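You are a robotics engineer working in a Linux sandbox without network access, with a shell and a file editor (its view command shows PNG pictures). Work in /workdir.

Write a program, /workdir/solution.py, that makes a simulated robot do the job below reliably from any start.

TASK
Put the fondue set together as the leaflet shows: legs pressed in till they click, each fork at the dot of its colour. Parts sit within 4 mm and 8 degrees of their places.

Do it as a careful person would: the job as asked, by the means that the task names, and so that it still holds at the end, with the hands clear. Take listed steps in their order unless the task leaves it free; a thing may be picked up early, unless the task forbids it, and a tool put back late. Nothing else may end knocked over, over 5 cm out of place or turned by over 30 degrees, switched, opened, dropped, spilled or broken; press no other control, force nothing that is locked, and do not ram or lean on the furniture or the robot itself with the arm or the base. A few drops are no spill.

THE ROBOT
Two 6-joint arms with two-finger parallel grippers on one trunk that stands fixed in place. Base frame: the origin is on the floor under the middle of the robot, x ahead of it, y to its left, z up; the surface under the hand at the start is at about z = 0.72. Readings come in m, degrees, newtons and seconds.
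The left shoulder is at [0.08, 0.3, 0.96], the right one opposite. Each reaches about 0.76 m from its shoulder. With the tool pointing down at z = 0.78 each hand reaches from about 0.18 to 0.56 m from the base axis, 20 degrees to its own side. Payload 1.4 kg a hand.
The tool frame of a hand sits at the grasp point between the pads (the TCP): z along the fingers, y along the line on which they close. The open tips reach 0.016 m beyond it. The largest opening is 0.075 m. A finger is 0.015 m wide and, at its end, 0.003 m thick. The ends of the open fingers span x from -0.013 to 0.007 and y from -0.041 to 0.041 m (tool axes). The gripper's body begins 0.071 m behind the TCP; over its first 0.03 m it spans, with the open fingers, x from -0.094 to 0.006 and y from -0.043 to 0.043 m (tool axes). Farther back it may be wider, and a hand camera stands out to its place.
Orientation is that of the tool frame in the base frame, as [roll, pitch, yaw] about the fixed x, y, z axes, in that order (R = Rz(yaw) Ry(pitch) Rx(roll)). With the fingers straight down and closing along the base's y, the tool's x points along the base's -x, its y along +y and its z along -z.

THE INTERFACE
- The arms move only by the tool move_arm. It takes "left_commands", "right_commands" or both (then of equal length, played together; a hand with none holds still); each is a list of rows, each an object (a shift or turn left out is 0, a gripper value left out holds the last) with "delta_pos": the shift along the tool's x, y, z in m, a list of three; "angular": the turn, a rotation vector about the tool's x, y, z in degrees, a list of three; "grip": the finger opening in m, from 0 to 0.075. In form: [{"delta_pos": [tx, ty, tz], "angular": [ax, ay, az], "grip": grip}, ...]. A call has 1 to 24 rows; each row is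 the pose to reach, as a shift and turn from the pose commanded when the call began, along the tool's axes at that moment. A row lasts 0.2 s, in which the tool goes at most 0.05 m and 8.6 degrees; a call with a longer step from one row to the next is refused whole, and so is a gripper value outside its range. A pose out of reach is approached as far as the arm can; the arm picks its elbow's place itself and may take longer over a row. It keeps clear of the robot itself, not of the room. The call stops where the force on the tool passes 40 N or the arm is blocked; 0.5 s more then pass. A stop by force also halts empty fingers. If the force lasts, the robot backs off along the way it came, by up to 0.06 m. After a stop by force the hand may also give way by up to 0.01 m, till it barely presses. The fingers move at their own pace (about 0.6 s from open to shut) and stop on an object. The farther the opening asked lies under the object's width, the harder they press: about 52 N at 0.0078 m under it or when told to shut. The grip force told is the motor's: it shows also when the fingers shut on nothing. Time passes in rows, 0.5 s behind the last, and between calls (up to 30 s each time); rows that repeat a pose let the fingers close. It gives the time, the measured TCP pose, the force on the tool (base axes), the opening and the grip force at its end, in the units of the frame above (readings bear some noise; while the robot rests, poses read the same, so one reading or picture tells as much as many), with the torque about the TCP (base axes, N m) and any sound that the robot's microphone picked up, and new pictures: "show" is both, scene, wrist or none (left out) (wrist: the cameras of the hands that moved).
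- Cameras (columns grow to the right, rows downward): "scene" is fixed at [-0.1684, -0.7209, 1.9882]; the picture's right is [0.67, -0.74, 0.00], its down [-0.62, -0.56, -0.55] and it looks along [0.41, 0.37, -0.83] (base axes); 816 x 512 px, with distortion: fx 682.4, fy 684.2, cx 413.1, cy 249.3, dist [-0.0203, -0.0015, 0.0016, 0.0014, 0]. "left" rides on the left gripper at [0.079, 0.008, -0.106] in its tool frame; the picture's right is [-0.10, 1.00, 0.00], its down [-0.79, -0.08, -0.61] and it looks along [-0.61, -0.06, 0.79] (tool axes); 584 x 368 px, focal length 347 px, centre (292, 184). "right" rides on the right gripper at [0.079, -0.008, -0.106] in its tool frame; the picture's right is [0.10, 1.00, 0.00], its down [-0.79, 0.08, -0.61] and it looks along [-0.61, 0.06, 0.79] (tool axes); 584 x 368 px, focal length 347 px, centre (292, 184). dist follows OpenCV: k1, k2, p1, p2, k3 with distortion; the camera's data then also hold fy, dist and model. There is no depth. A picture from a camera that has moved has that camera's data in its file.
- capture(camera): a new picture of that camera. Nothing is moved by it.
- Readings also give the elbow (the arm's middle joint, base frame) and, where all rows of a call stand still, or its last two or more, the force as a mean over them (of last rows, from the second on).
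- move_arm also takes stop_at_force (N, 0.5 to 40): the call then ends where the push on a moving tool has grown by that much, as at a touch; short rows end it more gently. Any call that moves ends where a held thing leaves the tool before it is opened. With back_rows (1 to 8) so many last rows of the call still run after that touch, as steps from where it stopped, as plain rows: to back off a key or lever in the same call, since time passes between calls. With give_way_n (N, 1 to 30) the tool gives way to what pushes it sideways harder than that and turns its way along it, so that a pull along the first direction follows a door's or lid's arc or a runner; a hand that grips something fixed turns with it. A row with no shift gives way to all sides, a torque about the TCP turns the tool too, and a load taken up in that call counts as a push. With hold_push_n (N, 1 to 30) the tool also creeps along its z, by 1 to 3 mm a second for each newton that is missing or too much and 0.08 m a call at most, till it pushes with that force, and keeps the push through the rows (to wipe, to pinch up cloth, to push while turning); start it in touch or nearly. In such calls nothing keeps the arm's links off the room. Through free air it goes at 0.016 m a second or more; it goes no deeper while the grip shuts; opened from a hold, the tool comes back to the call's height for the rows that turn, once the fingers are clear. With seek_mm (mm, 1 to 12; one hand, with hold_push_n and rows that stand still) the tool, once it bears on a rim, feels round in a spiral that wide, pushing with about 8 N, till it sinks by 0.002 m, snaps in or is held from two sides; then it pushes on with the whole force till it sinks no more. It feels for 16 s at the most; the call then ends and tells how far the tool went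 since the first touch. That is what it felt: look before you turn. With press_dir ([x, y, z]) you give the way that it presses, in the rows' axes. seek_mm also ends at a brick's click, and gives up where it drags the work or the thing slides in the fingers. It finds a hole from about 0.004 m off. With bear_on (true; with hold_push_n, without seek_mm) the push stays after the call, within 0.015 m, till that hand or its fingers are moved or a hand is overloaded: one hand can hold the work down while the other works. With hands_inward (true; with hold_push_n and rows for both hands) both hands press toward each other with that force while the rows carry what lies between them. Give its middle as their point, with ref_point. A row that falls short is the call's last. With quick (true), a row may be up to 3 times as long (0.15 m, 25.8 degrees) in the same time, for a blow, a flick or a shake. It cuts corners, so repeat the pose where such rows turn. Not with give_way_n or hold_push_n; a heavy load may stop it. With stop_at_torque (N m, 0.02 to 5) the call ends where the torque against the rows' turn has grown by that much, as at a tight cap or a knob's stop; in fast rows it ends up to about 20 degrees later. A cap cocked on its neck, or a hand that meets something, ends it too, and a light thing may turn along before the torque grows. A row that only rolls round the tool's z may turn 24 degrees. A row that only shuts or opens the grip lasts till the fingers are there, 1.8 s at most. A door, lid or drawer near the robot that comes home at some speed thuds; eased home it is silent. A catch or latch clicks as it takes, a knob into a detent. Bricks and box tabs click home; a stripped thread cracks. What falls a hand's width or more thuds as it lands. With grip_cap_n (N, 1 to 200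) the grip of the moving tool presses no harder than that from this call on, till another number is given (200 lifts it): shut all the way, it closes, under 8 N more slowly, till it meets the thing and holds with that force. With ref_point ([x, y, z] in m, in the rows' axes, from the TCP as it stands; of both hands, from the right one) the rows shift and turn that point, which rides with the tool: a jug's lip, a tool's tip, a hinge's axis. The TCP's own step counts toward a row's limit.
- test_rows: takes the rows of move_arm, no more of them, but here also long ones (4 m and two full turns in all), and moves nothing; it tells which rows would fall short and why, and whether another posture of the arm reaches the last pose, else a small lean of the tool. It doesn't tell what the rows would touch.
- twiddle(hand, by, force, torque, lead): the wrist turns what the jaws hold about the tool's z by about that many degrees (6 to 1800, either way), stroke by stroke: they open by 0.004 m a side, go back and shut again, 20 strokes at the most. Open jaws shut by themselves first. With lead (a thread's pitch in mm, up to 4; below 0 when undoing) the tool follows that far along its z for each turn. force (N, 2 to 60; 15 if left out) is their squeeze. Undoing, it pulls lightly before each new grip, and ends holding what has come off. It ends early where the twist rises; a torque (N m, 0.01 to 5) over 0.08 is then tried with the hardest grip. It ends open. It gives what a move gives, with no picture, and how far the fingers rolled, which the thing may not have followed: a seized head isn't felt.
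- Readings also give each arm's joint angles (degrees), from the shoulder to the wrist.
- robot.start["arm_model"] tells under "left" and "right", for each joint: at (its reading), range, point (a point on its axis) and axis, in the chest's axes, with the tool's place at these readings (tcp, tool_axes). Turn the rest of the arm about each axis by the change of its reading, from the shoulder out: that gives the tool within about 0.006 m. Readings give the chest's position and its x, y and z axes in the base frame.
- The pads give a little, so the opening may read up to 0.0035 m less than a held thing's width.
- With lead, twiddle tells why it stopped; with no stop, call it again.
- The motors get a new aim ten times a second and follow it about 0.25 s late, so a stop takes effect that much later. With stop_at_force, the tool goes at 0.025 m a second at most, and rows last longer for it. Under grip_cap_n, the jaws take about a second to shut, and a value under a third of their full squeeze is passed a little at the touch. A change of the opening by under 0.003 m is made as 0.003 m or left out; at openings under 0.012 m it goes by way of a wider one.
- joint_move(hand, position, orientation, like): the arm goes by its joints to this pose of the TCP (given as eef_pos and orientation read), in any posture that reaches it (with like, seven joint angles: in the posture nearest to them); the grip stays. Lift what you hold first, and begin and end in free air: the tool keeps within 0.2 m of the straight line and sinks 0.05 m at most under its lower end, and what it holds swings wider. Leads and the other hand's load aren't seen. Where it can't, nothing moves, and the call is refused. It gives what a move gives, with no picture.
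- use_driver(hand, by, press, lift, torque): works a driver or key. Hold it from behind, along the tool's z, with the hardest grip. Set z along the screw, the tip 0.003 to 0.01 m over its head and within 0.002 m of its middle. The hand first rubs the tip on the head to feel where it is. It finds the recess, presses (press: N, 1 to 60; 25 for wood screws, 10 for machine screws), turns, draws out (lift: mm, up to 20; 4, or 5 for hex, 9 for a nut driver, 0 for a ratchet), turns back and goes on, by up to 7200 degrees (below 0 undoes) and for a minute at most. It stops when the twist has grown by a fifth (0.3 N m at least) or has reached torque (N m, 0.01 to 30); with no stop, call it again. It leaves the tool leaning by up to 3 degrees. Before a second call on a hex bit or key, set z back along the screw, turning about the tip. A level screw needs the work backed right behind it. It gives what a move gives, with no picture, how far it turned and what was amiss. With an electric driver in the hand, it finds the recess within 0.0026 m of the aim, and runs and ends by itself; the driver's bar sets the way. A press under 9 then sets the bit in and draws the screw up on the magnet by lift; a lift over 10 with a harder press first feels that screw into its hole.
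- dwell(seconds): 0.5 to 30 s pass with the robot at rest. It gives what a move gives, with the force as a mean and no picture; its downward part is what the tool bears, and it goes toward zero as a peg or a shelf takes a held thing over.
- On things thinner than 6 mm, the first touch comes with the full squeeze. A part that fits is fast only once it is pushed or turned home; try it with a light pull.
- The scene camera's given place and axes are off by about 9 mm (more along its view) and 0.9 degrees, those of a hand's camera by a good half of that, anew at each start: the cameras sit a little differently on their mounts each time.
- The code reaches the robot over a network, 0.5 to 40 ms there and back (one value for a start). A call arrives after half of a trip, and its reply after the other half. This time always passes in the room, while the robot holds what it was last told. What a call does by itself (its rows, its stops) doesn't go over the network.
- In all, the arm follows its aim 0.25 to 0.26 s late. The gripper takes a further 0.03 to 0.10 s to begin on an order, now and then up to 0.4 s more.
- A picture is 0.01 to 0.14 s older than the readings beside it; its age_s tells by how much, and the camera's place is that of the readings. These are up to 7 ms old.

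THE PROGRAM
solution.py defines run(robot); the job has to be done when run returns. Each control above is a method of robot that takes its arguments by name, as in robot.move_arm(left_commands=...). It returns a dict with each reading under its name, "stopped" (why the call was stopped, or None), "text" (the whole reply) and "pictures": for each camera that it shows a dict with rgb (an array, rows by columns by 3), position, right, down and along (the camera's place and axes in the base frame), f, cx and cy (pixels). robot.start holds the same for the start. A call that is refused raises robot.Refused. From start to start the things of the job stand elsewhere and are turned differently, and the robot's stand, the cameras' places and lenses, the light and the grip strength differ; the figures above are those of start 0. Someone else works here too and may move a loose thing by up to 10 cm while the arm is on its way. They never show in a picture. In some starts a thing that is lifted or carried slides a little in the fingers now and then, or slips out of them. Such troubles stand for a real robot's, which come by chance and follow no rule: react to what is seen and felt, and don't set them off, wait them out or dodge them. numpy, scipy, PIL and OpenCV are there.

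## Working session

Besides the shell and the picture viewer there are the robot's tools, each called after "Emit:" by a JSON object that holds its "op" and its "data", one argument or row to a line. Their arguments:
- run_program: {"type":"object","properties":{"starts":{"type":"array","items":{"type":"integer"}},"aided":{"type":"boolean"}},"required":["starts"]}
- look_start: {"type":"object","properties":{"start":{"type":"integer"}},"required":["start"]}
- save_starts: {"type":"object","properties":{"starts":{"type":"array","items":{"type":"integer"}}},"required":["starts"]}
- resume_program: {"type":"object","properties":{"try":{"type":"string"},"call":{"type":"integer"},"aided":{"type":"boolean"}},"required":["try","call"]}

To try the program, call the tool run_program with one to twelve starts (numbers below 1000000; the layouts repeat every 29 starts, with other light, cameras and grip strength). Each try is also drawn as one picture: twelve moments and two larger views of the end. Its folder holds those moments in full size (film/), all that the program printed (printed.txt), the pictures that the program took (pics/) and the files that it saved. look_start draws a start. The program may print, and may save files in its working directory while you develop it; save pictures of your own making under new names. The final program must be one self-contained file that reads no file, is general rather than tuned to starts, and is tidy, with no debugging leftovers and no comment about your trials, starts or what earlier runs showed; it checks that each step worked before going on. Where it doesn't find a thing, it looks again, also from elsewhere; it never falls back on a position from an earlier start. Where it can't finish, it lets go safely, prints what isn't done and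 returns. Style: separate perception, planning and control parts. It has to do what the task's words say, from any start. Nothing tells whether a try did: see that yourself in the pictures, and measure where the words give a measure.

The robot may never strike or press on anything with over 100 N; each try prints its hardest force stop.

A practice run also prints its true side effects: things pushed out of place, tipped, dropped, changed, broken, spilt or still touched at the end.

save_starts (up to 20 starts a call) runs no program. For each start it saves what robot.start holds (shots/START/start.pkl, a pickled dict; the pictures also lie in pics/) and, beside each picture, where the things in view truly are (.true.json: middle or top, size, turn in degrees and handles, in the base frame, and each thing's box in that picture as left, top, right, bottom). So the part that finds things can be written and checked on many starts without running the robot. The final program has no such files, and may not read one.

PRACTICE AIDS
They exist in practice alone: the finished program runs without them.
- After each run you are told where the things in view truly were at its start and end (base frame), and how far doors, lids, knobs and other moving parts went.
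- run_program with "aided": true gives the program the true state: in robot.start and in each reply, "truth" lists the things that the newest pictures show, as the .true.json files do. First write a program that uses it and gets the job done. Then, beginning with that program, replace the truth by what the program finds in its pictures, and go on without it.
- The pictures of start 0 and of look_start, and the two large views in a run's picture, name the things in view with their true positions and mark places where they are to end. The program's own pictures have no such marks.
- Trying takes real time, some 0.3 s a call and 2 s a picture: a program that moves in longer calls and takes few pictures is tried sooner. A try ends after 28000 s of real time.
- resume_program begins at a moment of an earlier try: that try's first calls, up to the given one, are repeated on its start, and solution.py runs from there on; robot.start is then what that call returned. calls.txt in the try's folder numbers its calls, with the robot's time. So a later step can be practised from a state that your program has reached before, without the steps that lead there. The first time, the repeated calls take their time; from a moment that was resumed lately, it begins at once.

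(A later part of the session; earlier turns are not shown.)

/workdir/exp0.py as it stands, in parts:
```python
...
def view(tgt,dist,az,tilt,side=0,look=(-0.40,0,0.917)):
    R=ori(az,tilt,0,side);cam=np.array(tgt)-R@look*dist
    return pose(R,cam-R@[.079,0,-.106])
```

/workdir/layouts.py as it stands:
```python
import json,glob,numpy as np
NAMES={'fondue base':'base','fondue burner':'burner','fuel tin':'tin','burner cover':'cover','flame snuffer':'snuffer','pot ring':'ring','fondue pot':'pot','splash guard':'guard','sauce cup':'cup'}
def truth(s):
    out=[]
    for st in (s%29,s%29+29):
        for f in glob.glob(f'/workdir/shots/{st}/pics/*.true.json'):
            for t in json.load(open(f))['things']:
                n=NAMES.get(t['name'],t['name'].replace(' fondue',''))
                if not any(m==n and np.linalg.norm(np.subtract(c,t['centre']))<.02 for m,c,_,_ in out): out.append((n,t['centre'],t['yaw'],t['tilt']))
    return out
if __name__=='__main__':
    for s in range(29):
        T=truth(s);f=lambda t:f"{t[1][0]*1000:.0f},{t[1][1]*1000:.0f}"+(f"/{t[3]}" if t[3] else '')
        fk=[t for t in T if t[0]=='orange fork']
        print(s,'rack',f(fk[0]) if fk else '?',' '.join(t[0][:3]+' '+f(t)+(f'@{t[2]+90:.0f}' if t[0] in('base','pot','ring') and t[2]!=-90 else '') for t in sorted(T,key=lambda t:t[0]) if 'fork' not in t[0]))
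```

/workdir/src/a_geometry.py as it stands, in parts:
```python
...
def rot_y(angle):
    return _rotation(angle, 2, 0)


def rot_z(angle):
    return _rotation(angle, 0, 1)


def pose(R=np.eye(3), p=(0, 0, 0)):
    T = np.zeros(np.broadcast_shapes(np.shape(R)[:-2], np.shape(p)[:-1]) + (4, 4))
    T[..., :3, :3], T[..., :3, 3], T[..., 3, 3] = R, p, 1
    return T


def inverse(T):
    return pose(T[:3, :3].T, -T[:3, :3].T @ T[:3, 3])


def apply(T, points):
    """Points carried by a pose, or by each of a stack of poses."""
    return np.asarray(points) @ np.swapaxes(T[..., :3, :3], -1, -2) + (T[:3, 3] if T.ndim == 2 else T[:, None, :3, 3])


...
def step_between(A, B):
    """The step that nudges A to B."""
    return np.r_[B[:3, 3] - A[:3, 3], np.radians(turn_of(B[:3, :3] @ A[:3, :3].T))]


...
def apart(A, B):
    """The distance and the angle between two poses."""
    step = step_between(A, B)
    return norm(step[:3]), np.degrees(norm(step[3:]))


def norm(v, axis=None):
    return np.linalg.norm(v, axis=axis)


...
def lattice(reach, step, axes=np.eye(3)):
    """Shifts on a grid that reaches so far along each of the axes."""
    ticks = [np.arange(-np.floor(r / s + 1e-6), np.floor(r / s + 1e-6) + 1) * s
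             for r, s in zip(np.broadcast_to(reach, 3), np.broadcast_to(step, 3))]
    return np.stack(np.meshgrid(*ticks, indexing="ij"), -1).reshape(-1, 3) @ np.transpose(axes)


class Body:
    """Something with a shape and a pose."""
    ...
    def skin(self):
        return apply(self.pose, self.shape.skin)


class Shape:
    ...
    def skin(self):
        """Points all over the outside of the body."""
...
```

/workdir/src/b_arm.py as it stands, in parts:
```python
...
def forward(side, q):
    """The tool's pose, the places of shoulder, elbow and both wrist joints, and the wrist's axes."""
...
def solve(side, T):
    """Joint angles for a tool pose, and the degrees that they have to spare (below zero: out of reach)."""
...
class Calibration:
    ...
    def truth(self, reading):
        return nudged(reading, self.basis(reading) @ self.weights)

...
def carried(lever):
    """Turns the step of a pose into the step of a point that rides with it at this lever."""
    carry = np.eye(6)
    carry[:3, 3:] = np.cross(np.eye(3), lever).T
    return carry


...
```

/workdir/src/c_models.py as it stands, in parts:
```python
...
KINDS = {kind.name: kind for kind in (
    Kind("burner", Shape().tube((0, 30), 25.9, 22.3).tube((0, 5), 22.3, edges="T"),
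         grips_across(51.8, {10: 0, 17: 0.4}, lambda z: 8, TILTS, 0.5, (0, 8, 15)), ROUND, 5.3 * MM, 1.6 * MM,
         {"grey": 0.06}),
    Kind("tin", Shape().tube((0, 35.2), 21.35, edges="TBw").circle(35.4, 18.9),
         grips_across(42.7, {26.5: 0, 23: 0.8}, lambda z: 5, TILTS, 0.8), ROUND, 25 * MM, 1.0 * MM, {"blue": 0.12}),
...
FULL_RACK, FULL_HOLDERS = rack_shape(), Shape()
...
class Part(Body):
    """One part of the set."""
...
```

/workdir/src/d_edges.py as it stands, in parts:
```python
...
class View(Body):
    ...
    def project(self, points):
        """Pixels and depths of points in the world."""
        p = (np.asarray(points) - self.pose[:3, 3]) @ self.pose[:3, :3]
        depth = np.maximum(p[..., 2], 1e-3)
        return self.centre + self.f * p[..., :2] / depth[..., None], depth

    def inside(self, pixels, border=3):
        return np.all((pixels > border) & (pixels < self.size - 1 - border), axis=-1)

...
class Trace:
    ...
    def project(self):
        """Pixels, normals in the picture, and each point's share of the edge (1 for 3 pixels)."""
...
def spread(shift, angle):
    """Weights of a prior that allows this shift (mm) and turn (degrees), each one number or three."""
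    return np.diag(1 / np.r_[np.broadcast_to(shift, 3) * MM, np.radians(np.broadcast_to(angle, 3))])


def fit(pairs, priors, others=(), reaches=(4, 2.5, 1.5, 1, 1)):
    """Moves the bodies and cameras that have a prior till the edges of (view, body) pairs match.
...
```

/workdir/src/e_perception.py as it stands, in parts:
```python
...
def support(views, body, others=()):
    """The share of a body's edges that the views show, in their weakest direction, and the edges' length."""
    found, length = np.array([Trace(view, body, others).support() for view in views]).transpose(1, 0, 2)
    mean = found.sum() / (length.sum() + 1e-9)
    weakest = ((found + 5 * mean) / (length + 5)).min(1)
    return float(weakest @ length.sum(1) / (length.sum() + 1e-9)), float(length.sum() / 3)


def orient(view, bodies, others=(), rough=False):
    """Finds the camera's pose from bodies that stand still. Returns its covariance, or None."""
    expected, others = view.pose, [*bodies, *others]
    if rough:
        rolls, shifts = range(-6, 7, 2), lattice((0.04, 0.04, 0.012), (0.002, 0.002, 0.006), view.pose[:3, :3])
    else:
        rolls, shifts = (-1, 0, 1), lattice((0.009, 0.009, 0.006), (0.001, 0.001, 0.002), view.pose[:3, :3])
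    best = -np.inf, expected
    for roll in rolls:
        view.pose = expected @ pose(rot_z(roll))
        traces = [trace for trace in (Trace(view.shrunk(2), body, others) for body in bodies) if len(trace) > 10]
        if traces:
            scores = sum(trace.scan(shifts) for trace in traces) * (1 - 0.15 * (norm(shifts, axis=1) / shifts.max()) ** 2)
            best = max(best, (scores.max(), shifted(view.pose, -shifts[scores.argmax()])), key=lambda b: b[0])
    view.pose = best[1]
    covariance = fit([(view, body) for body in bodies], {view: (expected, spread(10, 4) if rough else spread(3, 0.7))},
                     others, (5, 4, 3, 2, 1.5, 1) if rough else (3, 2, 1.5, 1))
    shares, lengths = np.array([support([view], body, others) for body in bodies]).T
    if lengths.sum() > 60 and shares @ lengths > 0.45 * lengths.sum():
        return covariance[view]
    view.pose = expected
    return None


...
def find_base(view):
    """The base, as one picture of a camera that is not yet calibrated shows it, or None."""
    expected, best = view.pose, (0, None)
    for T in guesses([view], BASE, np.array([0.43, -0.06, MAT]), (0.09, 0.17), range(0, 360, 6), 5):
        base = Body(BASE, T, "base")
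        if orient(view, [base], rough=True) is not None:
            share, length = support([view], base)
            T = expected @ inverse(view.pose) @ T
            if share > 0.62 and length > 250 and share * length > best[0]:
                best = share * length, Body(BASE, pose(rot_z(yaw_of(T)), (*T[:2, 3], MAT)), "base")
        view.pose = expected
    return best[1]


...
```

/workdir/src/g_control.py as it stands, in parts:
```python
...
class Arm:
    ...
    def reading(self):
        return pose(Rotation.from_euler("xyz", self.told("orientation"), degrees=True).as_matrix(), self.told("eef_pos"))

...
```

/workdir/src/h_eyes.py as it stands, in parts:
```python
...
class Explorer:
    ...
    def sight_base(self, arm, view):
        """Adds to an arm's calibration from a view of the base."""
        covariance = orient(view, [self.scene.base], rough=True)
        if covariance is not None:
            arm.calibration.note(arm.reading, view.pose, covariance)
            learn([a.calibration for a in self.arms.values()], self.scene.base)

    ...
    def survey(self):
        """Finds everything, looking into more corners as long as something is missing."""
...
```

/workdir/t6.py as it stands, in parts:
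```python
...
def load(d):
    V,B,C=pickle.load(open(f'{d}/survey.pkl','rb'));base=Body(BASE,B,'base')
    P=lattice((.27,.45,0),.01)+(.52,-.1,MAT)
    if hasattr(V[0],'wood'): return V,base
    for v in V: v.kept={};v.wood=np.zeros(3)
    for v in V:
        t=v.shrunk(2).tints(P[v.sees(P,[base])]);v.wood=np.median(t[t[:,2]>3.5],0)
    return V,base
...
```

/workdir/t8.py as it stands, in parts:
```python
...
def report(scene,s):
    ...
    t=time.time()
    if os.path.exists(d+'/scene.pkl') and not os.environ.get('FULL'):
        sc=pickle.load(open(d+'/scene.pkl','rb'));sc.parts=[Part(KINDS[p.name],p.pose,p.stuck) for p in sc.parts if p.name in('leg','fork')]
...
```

View /workdir/v/a.png

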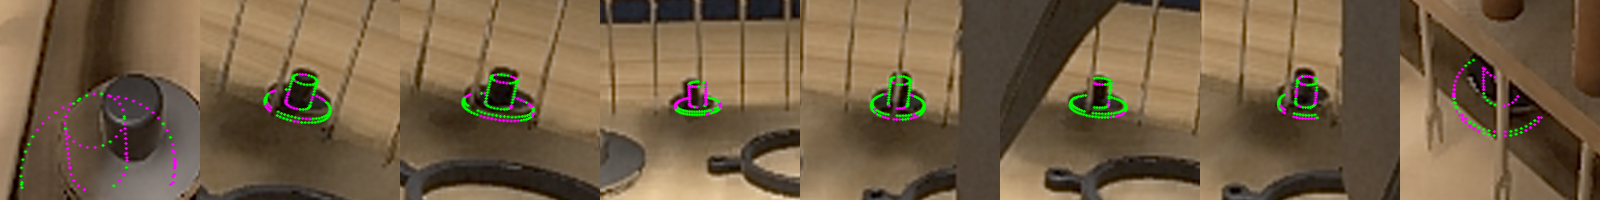

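```bash
cd /workdir; python3 - <<'E'
p='src/e_perception.py';s=open(p).read()
a=s.index('def orient');b=s.index('    best = -np.inf, expected\n    for roll')
s=s[:a]+'''def orient(view, bodies, reach, others=()):
    """Finds the camera's pose, within a reach, from bodies that stand still. Returns its covariance, or None."""
    expected, others = view.pose, [*bodies, *others]
    bodies = [body for body in bodies if view.inside(view.project(body.skin[::5])[0]).any()]
    step, swing = (0.002, round(reach / 0.014) * 2) if reach > 0.01 else (0.001, 0)
    rolls, shifts = range(-swing, swing + 1, 2), lattice((reach, reach, min(reach, 0.012)), (step, step, 3 * step), expected[:3, :3])
'''+s[b:]
s=s.replace('''    covariance = fit([(view, body) for body in bodies], {view: (expected, spread(10, 4) if rough else spread(3, 0.7))},
                     others, (5, 4, 3, 2, 1.5, 1) if rough else (3, 2, 1.5, 1))
    shares, lengths = np.array([support([view], body, others) for body in bodies]).T
''','''    covariance = fit([(view, body) for body in bodies], {view: (expected, spread(reach / 3 / MM, reach / 0.01))},
                     others, (5, 4, 3, 2, 1.5, 1) if reach > 0.01 else (3, 2, 1.5, 1))
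    shares, lengths = np.reshape([support([view], body, others) for body in bodies], (-1, 2)).T
''')
s=s.replace("orient(view, [base], rough=True)","orient(view, [base], 0.04)")
s+='''

def reconcile(views, scene):
    """Moves the views, and the things round the base, till they all agree. Returns the views' covariances."""
    things, expected = scene.things(), {view: view.pose for view in views}
    views = [view for view in views if orient(view, things, 0.016) is not None]
    fixed = [part for part in scene.parts if part.stuck] + scene.holders + [scene.rack]
    rack, holders = Body(FULL_RACK, scene.rack.pose), Body(FULL_HOLDERS, scene.holders[1].pose)
    bodies = [rack, holders, *(body for body in things if body not in fixed)]
    priors = {body: (body.pose, spread(8, 3) if isinstance(body, Part) else spread((8, 8, 0.3), (0.2, 0.2, 3)))
              for body in bodies if body is not scene.base}
    covariances = fit(list(product(views, bodies)), {**priors, **{view: (expected[view], spread(6, 1.5)) for view in views}},
                      bodies, (4, 3, 2, 1.5, 1))
    on_rack, on_holders = rack.pose @ inverse(scene.rack.pose), holders.pose @ inverse(scene.holders[1].pose)
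    for body in fixed:
        body.pose = (on_rack if body.name in ("rack", "fork") else on_holders) @ body.pose
    return {view: covariances[view] for view in views}
'''
open(p,'w').write(s)
p='src/h_eyes.py';s=open(p).read()
s=s.replace("orient(view, [self.scene.base], rough=True)","orient(view, [self.scene.base], 0.04)")
open(p,'w').write(s)
E
cat > t11.py <<'E'
from t8 import *
for d in sys.argv[1:]:
    s=int(d.split('start')[1]);V,base=load(d);C=pickle.load(open(d+'/survey.pkl','rb'))[2];sc=pickle.load(open(d+'/scene.pkl','rb'))
    sc.parts=[Part(KINDS[p.name],p.pose,p.stuck) for p in sc.parts]
    for v in V:
        if len(v.screens)<3: v.screens.append((TRUNK.shape,inverse(v.pose),0))
    side={v:min(SIDES,key=lambda k:norm(inverse(C[k].mount)-v.screens[0][1])) for v in V}
    old={v:v.pose for v in V};read={v:C[side[v]].reading(v.pose@inverse(C[side[v]].mount)) for v in V}
    t=time.time();cov=reconcile(V,sc);print(s,len(V),len(cov),round(time.time()-t),report(sc,s))
    print(' moved',' '.join(f'{side[v][0]}{apart(old[v]@inverse(C[side[v]].mount),v.pose@inverse(C[side[v]].mount))[0]*1000:.0f}' if v in cov else '-' for v in V))
    pickle.dump(([(side[v],read[v],v.pose,cov[v]) for v in cov],{k:c.mount for k,c in C.items()},sc.base.pose),open(d+'/bundle.pkl','wb'))
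E
python3 t11.py runs/010_start{1,7} runs/009_start{1,19} >o1.txt & python3 t11.py runs/010_start{28,6} runs/009_start{12,23}; wait; cat o1.txt
```

```text
28 32 32 35 pot:2/0 guard:2/1 ring:1/0 cover:0/1 tin:1/0 cup:2/-2 cup:1/1 cup:1/2 cup:3/2 burner:1/2 snuffer:1/2 MISSING []
 moved l3 r3 r1 r0 r1 r1 r1 r1 l2 l2 l2 l2 l2 l2 l2 l4 l3 l3 l2 l3 r1 r2 r1 r2 r2 r7 r5 r3 r1 l1 l3 l3
6 24 24 27 pot:3/0 guard:3/1 ring:20/0 cover:2/1 tin:1/1 cup:2/1 cup:1/1 cup:1/1 cup:5/2 burner:3/1 snuffer:1/1 MISSING []
 moved l3 r1 r1 r1 r1 r1 r0 r1 l1 l1 l1 l2 l1 l1 l1 l3 l3 l3 l2 l2 r0 r2 r3 r1
12 26 26 25 pot:2/0 guard:2/1 ring:1/0 cover:1/1 tin:5/1 cup:1/1 cup:2/1 cup:0/-1 cup:4/2 burner:3/1 snuffer:0/-0 MISSING []
 moved l4 r1 r0 r1 r1 r0 r1 r1 l1 l1 l1 l1 l1 l0 l2 l3 l5 l3 l3 l3 l1 r2 r4 r2 r0 r1
23 26 26 29 pot:2/0 guard:5/1 ring:5/0 cover:5/1 tin:4/1 cup:2/1 cup:5/2 cup:4/1 cup:6/2 burner:6/3 snuffer:5/1 MISSING []
 moved l5 r1 r1 r1 r1 r1 r0 r1 l2 l2 l2 l1 l2 l1 l2 l2 l5 l5 l3 l3 l1 r1 r2 r1 r1 r1
1 32 32 32 pot:2/0 guard:2/1 ring:20/0 cover:2/0 tin:1/0 cup:1/1 cup:1/1 cup:3/1 cup:3/2 burner:2/1 MISSING ['snuffer']
 moved l3 r1 r0 r1 r1 r1 r0 r0 l1 l1 l1 l1 l1 l1 l1 l2 l2 l1 l1 l2 r1 r1 r1 r2 r3 r3 r5 r4 r2 l4 l2 l3
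7 32 31 26 pot:1/0 guard:2/1 ring:1/0 cover:1/0 tin:4/2 cup:1/1 cup:108/24 cup:3/1 cup:3/2 burner:3/1 snuffer:4/1 MISSING []
 moved l4 r1 r1 r1 r1 r1 r0 r1 l1 l1 l1 l2 l1 l1 l1 l3 l3 l3 l2 l2 r0 r1 r2 r2 r3 - r3 r1 r3 l1 l2 l2
1 24 24 25 pot:2/0 guard:2/1 ring:1/0 cover:2/0 tin:1/0 cup:1/1 cup:0/1 cup:3/1 cup:3/2 burner:2/1 MISSING ['snuffer']
 moved l3 r1 r0 r1 r1 r1 r0 r1 l1 l1 l1 l1 l1 l2 l1 l3 l2 l1 l1 l1 r4 r2 r1 r1
19 26 26 31 pot:4/0 guard:2/1 ring:2/0 cover:2/0 tin:3/4 cup:2/1 cup:1/1 cup:1/1 cup:2/-1 burner:3/1 snuffer:2/1 MISSING []
 moved l6 r1 r0 r1 r1 r1 r1 r0 l2 l1 l2 l1 l2 l1 l1 l4 l5 l6 l4 l3 l3 r2 r2 r3 r2 r1
```

```bash
cd /workdir; cat > fit_kin3.py <<'E'
from t8 import *
from scipy.optimize import minimize
def groups(side,T):
    q=solve(side,T)[0];s,R=SIGN[side],T[:3,:3];_,places,wrist=forward(side,q)
    axes=np.array([s*UP,wrist[:,1],wrist[:,1],wrist[:,1],-s*wrist[:,0],s*R[:,2]]);origins=np.array([SHOULDER[side],*places,places[-1]])
    J=np.radians(np.vstack([np.cross(axes,T[:3,3]-origins).T,axes.T]))
    def rot(o,A): return np.radians(np.vstack([np.cross(A.T,T[:3,3]-o).T,A]))
    def tr(A): return np.vstack([A*MM,0*A])
    G={f'off{k+1}':J[:,k:k+1] for k in range(6)}
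    for k in (1,2,3,4): G[f'sag{k+1}']=(J*J[2]*95)[:,k:k+1]
    G['gear']=J*(q-[30,20,90,60,90,0])/150
    G['harm1']=np.hstack([J*np.sin(np.radians(q)),J*np.cos(np.radians(q))])
    G['harm2']=np.hstack([J*np.sin(2*np.radians(q)),J*np.cos(2*np.radians(q))])
    G['foot_t']=tr(np.eye(3));G['foot_r']=rot(SHOULDER[side],np.eye(3)[:,:2])
    G['cam_t']=tr(R);G['cam_r']=rot(T[:3,3]+R@CAMERA_MOUNT[side][:3,3],R)
    sw=rot_z(s*q[0]);F=[sw,sw@rot_y(q[1]),sw@rot_y(q[1]+q[2]),wrist]
    G['link_t']=np.hstack([tr(f) for f in F]);G['link_r']=np.hstack([rot(o,f[:,[0,2]]) for o,f in zip(places,F)])
    return G,J
D=[]
for d in glob.glob('runs/0*/bundle.pkl'):
    s=int(d.split('start')[1].split('/')[0]);rows,mounts,B=pickle.load(open(d,'rb'));b=[t for t in truth(s) if t[0]=='base'][0]
    if s in(23,6): continue
    Gm=pose(rot_z(b[2]+90),(*b[1][:2],MAT))@inverse(B)
    for side in SIDES:
        L=[]
        for sd,read,cam,cov in rows:
            if sd!=side: continue
            tool=Gm@cam@inverse(mounts[side]);c=carried(tool[:3,3]-(Gm@cam)[:3,3]);G,J=groups(side,read)
            L.append((G,J,step_between(read,tool),c@cov@c.T))
        D.append((s,side,L))
names=list(D[0][2][0][0]);from scipy.linalg import block_diag,cho_factor,cho_solve
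PRE=[]
for s,side,L in D:
    Bs=[np.vstack([l[0][n] for l in L]) for n in names]
    Ks=[b@b.T for b in Bs]+[block_diag(*[l[3] for l in L]),block_diag(*[l[1]@l[1].T for l in L]),np.diag(np.tile([1e-6]*3+[0]*3,len(L))),np.diag(np.tile([0]*3+[np.radians(1)**2]*3,len(L)))]
    PRE.append((np.array(Ks),np.concatenate([l[2] for l in L]),Bs))
def f(x):
    v=0;g=np.zeros(len(x))
    for Ks,y,_ in PRE:
        K=np.tensordot(np.exp(2*x),Ks,1);c=cho_factor(K);a=cho_solve(c,y);Ki=cho_solve(c,np.eye(len(y)))
        v+=.5*y@a+np.log(np.diag(c[0])).sum();g+=np.exp(2*x)*np.tensordot(Ks,Ki-np.outer(a,a),2)
    return v,g
x=minimize(f,np.log(np.r_[np.ones(len(names))*.7,1,.1,.5,.1]),jac=True,method='L-BFGS-B',bounds=[(-5,3)]*(len(names)+4)).x
print({n:round(float(np.exp(v)),2) for n,v in zip(names+['cov','jnoise','tnoise','rnoise'],x)})
for (s,side,L),(Ks,y,Bs) in zip(D,PRE):
    K=np.tensordot(np.exp(2*x),Ks,1);a=np.linalg.solve(K,y)
    print(s,side[0],np.concatenate([np.exp(2*x[k])*Bs[k].T@a for k in range(10)]).round(1))
E
python3 fit_kin3.py
```

```text
{'off1': 0.49, 'off2': 0.32, 'off3': 0.21, 'off4': 2.96, 'off5': 1.4, 'off6': 2.7, 'sag2': 0.67, 'sag3': 0.01, 'sag4': 1.56, 'sag5': 2.12, 'gear': 0.01, 'harm1': 0.01, 'harm2': 0.03, 'foot_t': 7.44, 'foot_r': 0.76, 'cam_t': 0.68, 'cam_r': 0.17, 'link_t': 0.37, 'link_r': 0.07, 'cov': 1.84, 'jnoise': 0.06, 'tnoise': 0.01, 'rnoise': 0.01}
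7 l [-0.5  0.2  0.  -3.5 -0.8  5.4 -0.6  0.  -1.6  1.5]
7 r [-0.4  0.1  0.1  1.1 -0.9 -0.6 -0.7 -0.  -1.2 -2.9]
28 l [ 0.2  0.5 -0.1 -2.2  1.7  0.8 -0.8 -0.  -1.4 -1.4]
28 r [ 0.6 -0.1 -0.1  4.3  1.4 -2.2 -0.1 -0.  -2.3 -2.6]
1 l [-0.3  0.1 -0.  -4.5 -1.3  0.6 -0.5 -0.  -0.9  0.2]
1 r [-0.5  0.1 -0.   1.8 -1.9 -4.  -0.8 -0.  -0.9 -0.4]
19 l [-1.1  0.1 -0.   1.2 -2.3  4.2 -0.4 -0.  -1.6  0.6]
19 r [ 0.2  0.1  0.   2.6 -0.7  0.8 -0.7 -0.  -1.7  0.6]
1 l [-0.2  0.2 -0.2 -4.4 -1.1  0.6 -0.4  0.  -1.7  0.3]
1 r [-0.5  0.1 -0.3  2.  -2.  -3.9 -0.8  0.  -1.4 -1.7]
12 l [ 0.4  0.1  0.1  3.5  0.8 -0.3 -0.6 -0.  -1.6  0.6]
12 r [-0.   0.6  0.   1.  -0.1  1.4 -0.8 -0.  -0.8  0.5]
```

```bash
cd /workdir; python3 - <<'E'
s=open('fit_kin3.py').read()
s=s.replace("    G['gear']=","""    hand=apply(T,[-.03,0,-.10])
    def torque(p): return np.cross(axes,p-origins)[:,2]
    M={'h2':(1,hand),'h3':(2,hand),'h4':(3,hand),'h5':(4,hand),'h6':(5,hand),'e2':(1,places[1]),'k2':(1,places[2]),'k3':(2,places[2]),'t4':(3,T[:3,3]),'t5':(4,T[:3,3]),'x4':(3,hand+R[:,0]*.1),'x5':(4,hand+R[:,0]*.1),'x6':(5,hand+R[:,0]*.1)}
    G['MEAN']=np.array([J[:,k]*torque(p)[k] for k,p in M.values()]).T
    for k in (1,2,3,4): G[f'sag{k+1}']=J[:,k:k+1]*torque(hand)[k]
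    G['STAND_xy']=tr(np.eye(3))[:,:2];G['STAND_z']=tr(np.eye(3))[:,2:];G['STAND_r']=rot(np.array([0,0,.96]),np.eye(3)[:,:2]);G['STAND_y']=rot(np.array([0,0,.96]),np.eye(3)[:,2:])
    G['gear']=""")
s=s.replace("""    for side in SIDES:
        L=[]
        for sd,read,cam,cov in rows:
            if sd!=side: continue
""","""    if 1:
        L=[]
        for side,read,cam,cov in rows:
""").replace("G,J=groups(side,read)\n","G,J=groups(side,read)\n            G={n:g if n.startswith(('STAND','MEAN')) else np.hstack([g*(side=='left'),g*(side=='right')]) for n,g in G.items()}\n")
s=s.replace("names=list(D[0][2][0][0])","names=[n for n in D[0][2][0][0] if n!='MEAN']")
s=s.replace("PRE.append((np.array(Ks),np.concatenate([l[2] for l in L]),Bs))","PRE.append([np.array(Ks),np.concatenate([l[2] for l in L]),Bs]);MB.append((np.vstack([l[0]['MEAN'] for l in L])[:,USE],PRE[-1][1]))").replace("PRE=[]","PRE=[];MB=[];USE=eval(sys.argv[1])")
a=s.index("x=minimize");b=s.index("print({n:")
s=s[:a]+"""x=np.log(np.r_[np.ones(len(names))*.7,1,.1,.5,.1])
for it in range(4):
    H=np.eye(len(USE))/30**2;b=0
    for P,(M,y) in zip(PRE,MB):
        Ki=np.linalg.inv(np.tensordot(np.exp(2*x),P[0],1));H=H+M.T@Ki@M;b=b+M.T@Ki@y
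    m=np.linalg.solve(H,b)
    for P,(M,y) in zip(PRE,MB): P[1]=y-M@m
    r=minimize(f,np.maximum(x,-3),jac=True,method='L-BFGS-B',bounds=[(-5,3)]*(len(names)+4));x=r.x
print(r.fun,'mean',m,np.sqrt(np.diag(np.linalg.inv(H))))
"""+s[b:]
s=s.replace("range(10)","[names.index(n) for n in ('STAND_xy','STAND_z','STAND_r','STAND_y')]").replace("print(s,side[0],","len(sys.argv)>2 and print(s,")
open('fit_kin4.py','w').write(s)
E
python3 fit_kin4.py "list(range(13))" 1 & python3 fit_kin4.py "[0,1,2,3]" > o1.txt; wait; cat o1.txt; grep -h chest runs/010_start28/calls.txt | head -2; python3 -c "
import pickle
for s in (1,7,28,19,12): d=pickle.load(open(f'shots/{s}/start.pkl','rb'));print([ (k,d[k]) for k in d if 'chest' in k])"
```

```text
-6029.139460616518 mean [  0.029  -1.72  -17.149  -1.664   0.119   0.81   -1.978   1.942   7.809  -3.745  -0.164   2.883   0.987] [ 0.756  1.108 23.727 27.701 29.787  0.436  0.866  1.231 15.643 11.559  3.127  1.155  4.965]
{'off1': 0.49, 'off2': 0.28, 'off3': 0.21, 'off4': 2.96, 'off5': 1.38, 'off6': 2.7, 'sag2': 0.18, 'sag3': 0.03, 'sag4': 0.04, 'sag5': 8.39, 'STAND_xy': 0.06, 'STAND_z': 0.11, 'STAND_r': 0.72, 'STAND_y': 0.21, 'gear': 0.01, 'harm1': 0.01, 'harm2': 0.02, 'foot_t': 7.42, 'foot_r': 0.28, 'cam_t': 0.18, 'cam_r': 0.12, 'link_t': 0.38, 'link_r': 0.07, 'cov': 1.87, 'jnoise': 0.05, 'tnoise': 0.01, 'rnoise': 0.02}
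7 [-0.   0.  -0.   0.1 -1.1  0.1]
28 [ 0.  -0.  -0.  -0.1 -1.1  0.1]
1 [-0.   0.  -0.   0.  -0.9  0.1]
19 [ 0.  -0.  -0.   0.2 -0.7  0.2]
1 [-0.   0.  -0.   0.1 -0.8  0. ]
12 [ 0.   0.  -0.  -0.2 -1.1 -0.1]
-6008.144063568889 mean [-1.176 -0.114 -4.874 -7.772] [0.116 0.326 0.512 3.176]
{'off1': 1.51, 'off2': 0.34, 'off3': 0.23, 'off4': 2.93, 'off5': 1.4, 'off6': 2.7, 'sag2': 0.01, 'sag3': 0.01, 'sag4': 0.02, 'sag5': 5.65, 'STAND_xy': 3.52, 'STAND_z': 0.09, 'STAND_r': 0.7, 'STAND_y': 1.5, 'gear': 0.01, 'harm1': 0.01, 'harm2': 0.03, 'foot_t': 4.08, 'foot_r': 0.28, 'cam_t': 0.61, 'cam_r': 0.17, 'link_t': 0.35, 'link_r': 0.07, 'cov': 1.83, 'jnoise': 0.06, 'tnoise': 0.01, 'rnoise': 0.01}
[('chest position', [-0.0, -0.0001, 0.96]), ('chest axes', [[1.0, 0.0, 0.0], [0.0, 1.0, 0.0], [0.0, 0.0, 1.0]])]
[('chest position', [-0.0001, -0.0002, 0.9601]), ('chest axes', [[1.0, 0.0, 0.0], [0.0, 1.0, 0.0], [0.0, 0.0, 1.0]])]
[('chest position', [-0.0, -0.0, 0.96]), ('chest axes', [[1.0, -0.0004, 0.0], [0.0004, 1.0, 0.0], [0.0, 0.0, 1.0]])]
[('chest position', [0.0002, 0.0001, 0.96]), ('chest axes', [[1.0, 0.0, 0.0], [0.0, 1.0, 0.0], [0.0, 0.0, 1.0]])]
[('chest position', [-0.0002, 0.0001, 0.9601]), ('chest axes', [[1.0, 0.0, 0.0], [0.0, 1.0, 0.0], [0.0, 0.0, 1.0]])]
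```

```bash
cd /workdir; python3 - <<'E'
s=open('fit_kin4.py').read()
s=s.replace("    return G,J","""    mir=np.diag([1,s,1.]);sc=np.r_[(T[:3,3]-(.43,-.1,.745))*.001,0,0,0][:,None]
    G['MEAN']=np.hstack([G['MEAN'],tr(mir),rot(SHOULDER[side],np.diag([s,1,1.])[:,:2]),J,sc,tr(R@mir),rot(T[:3,3]+R@CAMERA_MOUNT[side][:3,3],R@np.diag([s,1,s]))])
    return G,J""")
s=s.replace("for n in ('STAND_xy','STAND_z','STAND_r','STAND_y')","for n in ('foot_t','sag5','off1')")
open('fit_kin4.py','w').write(s)
E
python3 fit_kin4.py "[0,1,2,3]+list(range(13,31))" 1 & python3 fit_kin4.py "[0,1,2,3]+list(range(13,18))" > o1.txt; wait; cat o1.txt
```

```text
-6071.844750051399 mean [ -1.019  -0.508  -3.853  -4.565   0.077  -1.816  -3.352  -0.106  -1.016  -0.189   0.191  -0.192   0.203  -0.564   7.646   1.624  -0.485 -15.967  -1.721  -0.148   0.141
  -7.431] [ 0.156  0.427  0.69   3.484  1.882  0.634  0.82   0.073  0.074  0.543  0.11   0.146  0.852  0.36  10.821  0.595  1.502 23.163  0.457  0.036  0.033 10.8  ]
{'off1': 1.88, 'off2': 0.25, 'off3': 0.16, 'off4': 2.94, 'off5': 1.24, 'off6': 2.69, 'sag2': 0.23, 'sag3': 0.02, 'sag4': 0.03, 'sag5': 7.63, 'STAND_xy': 4.34, 'STAND_z': 0.04, 'STAND_r': 0.03, 'STAND_y': 1.9, 'gear': 0.01, 'harm1': 0.01, 'harm2': 0.02, 'foot_t': 2.07, 'foot_r': 0.24, 'cam_t': 0.01, 'cam_r': 0.08, 'link_t': 0.4, 'link_r': 0.08, 'cov': 1.82, 'jnoise': 0.05, 'tnoise': 0.01, 'rnoise': 0.02}
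7 [-1.2 -0.5  2.3  0.1  0.2 -1.1  3.8 -7.3  1.4 -2. ]
28 [-0.6 -3.2  1.1  1.1  2.6 -3.2 -1.3 -8.1  2.8 -1.6]
1 [-1.4  0.6  2.   0.2 -0.7 -0.4  6.6 -2.6  2.1 -2.6]
19 [ 0.5  2.   0.8  0.8 -2.3 -1.3  2.1  0.5 -0.2 -0.3]
1 [-1.5  0.5  2.6  0.2 -0.6 -1.5  7.2 -6.   2.2 -2.6]
12 [ 1.3  0.1 -1.1  0.6  0.2 -0.3  3.4  1.4 -0.5  1.2]
-6035.469316930944 mean [-1.204  0.025 -4.915 -8.049 -0.487 -2.322 -1.725 -0.108 -1.014] [0.116 0.324 0.506 3.101 1.875 0.593 0.689 0.072 0.073]
{'off1': 1.89, 'off2': 0.32, 'off3': 0.22, 'off4': 2.91, 'off5': 1.4, 'off6': 2.7, 'sag2': 0.01, 'sag3': 0.01, 'sag4': 0.01, 'sag5': 5.33, 'STAND_xy': 4.36, 'STAND_z': 0.03, 'STAND_r': 0.01, 'STAND_y': 1.89, 'gear': 0.01, 'harm1': 0.01, 'harm2': 0.03, 'foot_t': 2.01, 'foot_r': 0.24, 'cam_t': 0.6, 'cam_r': 0.17, 'link_t': 0.34, 'link_r': 0.07, 'cov': 1.83, 'jnoise': 0.06, 'tnoise': 0.01, 'rnoise': 0.01}
```

```bash
cd /workdir; python3 - <<'E'
s=open('fit_kin4.py').read()
s=s.replace("    G['gear']=","    for n in ('STAND_xy','STAND_z','STAND_r','STAND_y','sag2','sag3','sag4'): del G[n]\n    G['gear']=")
s=s[:s.index("for (s,side,L),(Ks,y,Bs)")]+"""
R=[]
for (s,side,L),(Ks,y,Bs) in zip(D,PRE):
    K=np.tensordot(np.exp(2*x),Ks,1);a=np.linalg.solve(K,y);w={n:(np.exp(2*x[k])*Bs[k].T@a).reshape(2,-1) for k,n in enumerate(names)}
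    for i in (0,1):
        r=np.concatenate([w[n][i] for n in ('off1','off2','off3','off4','off5','off6','sag5','foot_t','foot_r')]);print(s,SIDES[i][0],r.round(1));R.append(r*[1,1,1,1,1,1,1,1,2*i-1,1,1,1])
R=np.array(R);A=np.c_[R[:,:6],np.ones(len(R))];c=np.linalg.lstsq(A[:,[0,3,4,5,6]],R[:,7:10],rcond=None)[0];print(c.T,(R[:,7:10]-A[:,[0,3,4,5,6]]@c).std(0))
"""
open('fit_kin5.py','w').write(s)
E
python3 fit_kin5.py "[0,2,3,17]"
```

```text
-6030.331481813397 mean [-1.199 -4.909 -7.93  -1.016] [0.115 0.424 3.051 0.075]
{'off1': 0.49, 'off2': 0.33, 'off3': 0.22, 'off4': 2.94, 'off5': 1.39, 'off6': 2.71, 'sag5': 5.1, 'gear': 0.01, 'harm1': 0.01, 'harm2': 0.03, 'foot_t': 7.42, 'foot_r': 0.25, 'cam_t': 0.6, 'cam_r': 0.17, 'link_t': 0.34, 'link_r': 0.07, 'cov': 1.84, 'jnoise': 0.06, 'tnoise': 0.01, 'rnoise': 0.01}
7 l [ -0.5   0.2   0.   -3.6  -0.8   5.4   2.4 -16.    2.6   0.6   0.3  -0.1]
7 r [-0.4  0.1  0.2  1.  -0.9 -0.6 -5.   4.  -1.3 -2.7  0.  -0.2]
28 l [  0.2   0.6  -0.1  -2.2   1.7   0.8  -0.9 -11.3  -1.2  -0.6  -0.   -0.6]
28 r [ 0.6 -0.5 -0.1  4.3  1.3 -2.2 -3.8 15.5  0.3 -5.8 -0.3  0.4]
1 l [ -0.3   0.   -0.   -4.4  -1.3   0.6   2.4 -19.4   4.9   1.4   0.1   0.1]
1 r [-0.5  0.2 -0.   1.7 -1.9 -4.  -0.3  5.8 -1.3 -1.5 -0.   0.1]
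19 l [-1.1 -0.  -0.   1.2 -2.3  4.2  1.4  2.2  3.9 -0.4  0.4  0.4]
19 r [ 0.2  0.1  0.   2.5 -0.7  0.8  0.9 10.  -5.1 -3.1  0.   0.1]
1 l [ -0.2   0.1  -0.2  -4.4  -1.1   0.7   3.2 -19.3   4.5   0.2   0.1   0.1]
1 r [-0.5  0.2 -0.3  1.9 -2.  -3.9 -2.3  5.8 -1.3 -3.6 -0.   0.2]
12 l [ 0.4 -0.   0.1  3.4  0.8 -0.3  1.4 14.5  2.3 -2.9 -0.1  0.1]
12 r [-0.   0.6  0.   0.8 -0.1  1.4  0.3  2.2 -2.1 -1.3 -0.2 -0.5]
[[ 2.246  4.116 -0.658  0.081 -1.341]
 [-6.965  0.095  3.016 -0.567 -1.523]
 [-0.785 -0.476 -0.097  0.154 -1.772]] [0.81  0.536 0.719]
```

```bash
cd /workdir && ls -la . src && wc -l src/*.py
```

```text
.:
total 173188
drwxr-xr-x 10 agent agent     4096 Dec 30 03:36 .
drwxr-xr-x 22 root  root      4096 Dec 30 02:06 ..
drwxr-xr-x  2 agent agent     4096 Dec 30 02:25 __pycache__
-rw-r--r--  1 agent agent 74766127 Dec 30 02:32 base_fit.pkl
-rw-r--r--  1 agent agent 65682770 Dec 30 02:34 base_fit2.pkl
-rw-r--r--  1 agent agent      884 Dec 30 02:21 dev.py
-rw-r--r--  1 agent agent     1201 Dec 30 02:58 devworld.py
-rw-r--r--  1 agent agent     2034 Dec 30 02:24 exp0.py
-rw-r--r--  1 agent agent     4436 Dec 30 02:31 fit_base.py
-rw-r--r--  1 agent agent      727 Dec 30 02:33 fit_base2.py
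-rw-r--r--  1 agent agent     1363 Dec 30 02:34 fit_base3.py
-rw-r--r--  1 agent agent     1997 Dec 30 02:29 fit_finger.py
-rw-r--r--  1 agent agent     2051 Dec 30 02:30 fit_finger2.py
-rw-r--r--  1 agent agent      518 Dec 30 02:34 fit_kin.py
-rw-r--r--  1 agent agent     1311 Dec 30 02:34 fit_kin2.py
-rw-r--r--  1 agent agent     2810 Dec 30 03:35 fit_kin3.py
-rw-r--r--  1 agent agent     4273 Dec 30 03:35 fit_kin4.py
-rw-r--r--  1 agent agent     4660 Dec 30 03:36 fit_kin5.py
-rw-r--r--  1 agent agent     1583 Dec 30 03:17 fit_leaf.py
-rw-r--r--  1 agent agent      755 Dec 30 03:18 fit_mat.py
-rw-r--r--  1 agent agent      818 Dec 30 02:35 fit_parts.py
-rw-r--r--  1 agent agent     4367 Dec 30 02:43 fit_parts2.py
-rw-r--r--  1 agent agent     1924 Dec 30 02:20 kin0.py
-rw-r--r--  1 agent agent    52877 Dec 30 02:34 kinrows.pkl
-rw-r--r--  1 agent agent     1046 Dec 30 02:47 layouts.py
-rw-r--r--  1 agent agent      709 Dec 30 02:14 mont.py
-rw-r--r--  1 agent agent      551 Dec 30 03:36 o1.txt
-rw-r--r--  1 agent agent      728 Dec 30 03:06 o2.txt
drwxr-xr-x  3 agent agent     4096 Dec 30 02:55 old
drwxr-xr-x  2 agent agent     4096 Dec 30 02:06 pics
drwxr-xr-x 17 agent agent     4096 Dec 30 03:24 runs
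drwxr-xr-x 42 agent agent     4096 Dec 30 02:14 shots
-rw-r--r--  1 agent agent      582 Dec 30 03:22 solution.py
drwxr-xr-x  3 agent agent     4096 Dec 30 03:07 src
drwxr-xr-x  3 agent agent     4096 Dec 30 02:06 start0
-rw-r--r--  1 agent agent     1206 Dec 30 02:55 t1.py
-rw-r--r--  1 agent agent      537 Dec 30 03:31 t10.py
-rw-r--r--  1 agent agent      929 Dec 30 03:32 t11.py
-rw-r--r--  1 agent agent      831 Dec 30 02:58 t2.py
-rw-r--r--  1 agent agent      288 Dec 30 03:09 t3.py
-rw-r--r--  1 agent agent      320 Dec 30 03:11 t4.py
-rw-r--r--  1 agent agent     1695 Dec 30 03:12 t5.py
-rw-r--r--  1 agent agent     1839 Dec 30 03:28 t6.py
-rw-r--r--  1 agent agent      803 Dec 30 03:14 t7.py
-rw-r--r--  1 agent agent     1553 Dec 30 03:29 t8.py
-rw-r--r--  1 agent agent      914 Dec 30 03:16 t9.py
-rw-r--r--  1 agent agent   818838 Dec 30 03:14 tints.pkl
-rw-r--r--  1 agent agent     3716 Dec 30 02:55 tools.py
drwxr-xr-x  2 agent agent     4096 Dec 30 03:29 v
-rw-r--r--  1 agent agent 35809593 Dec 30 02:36 v17.pkl

src:
total 104
drwxr-xr-x  3 agent agent  4096 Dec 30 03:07 .
drwxr-xr-x 10 agent agent  4096 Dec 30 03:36 ..
drwxr-xr-x  2 agent agent  4096 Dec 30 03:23 __pycache__
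-rw-r--r--  1 agent agent 12285 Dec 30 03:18 a_geometry.py
-rw-r--r--  1 agent agent 11351 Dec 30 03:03 b_arm.py
-rw-r--r--  1 agent agent 10648 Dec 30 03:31 c_models.py
-rw-r--r--  1 agent agent 11394 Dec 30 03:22 d_edges.py
-rw-r--r--  1 agent agent 15737 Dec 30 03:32 e_perception.py
-rw-r--r--  1 agent agent 12035 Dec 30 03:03 f_planning.py
-rw-r--r--  1 agent agent  6364 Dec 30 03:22 g_control.py
-rw-r--r--  1 agent agent  6991 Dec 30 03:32 h_eyes.py
  318 src/a_geometry.py
  230 src/b_arm.py
  217 src/c_models.py
  206 src/d_edges.py
  275 src/e_perception.py
  242 src/f_planning.py
  144 src/g_control.py
  128 src/h_eyes.py
 1760 total
```

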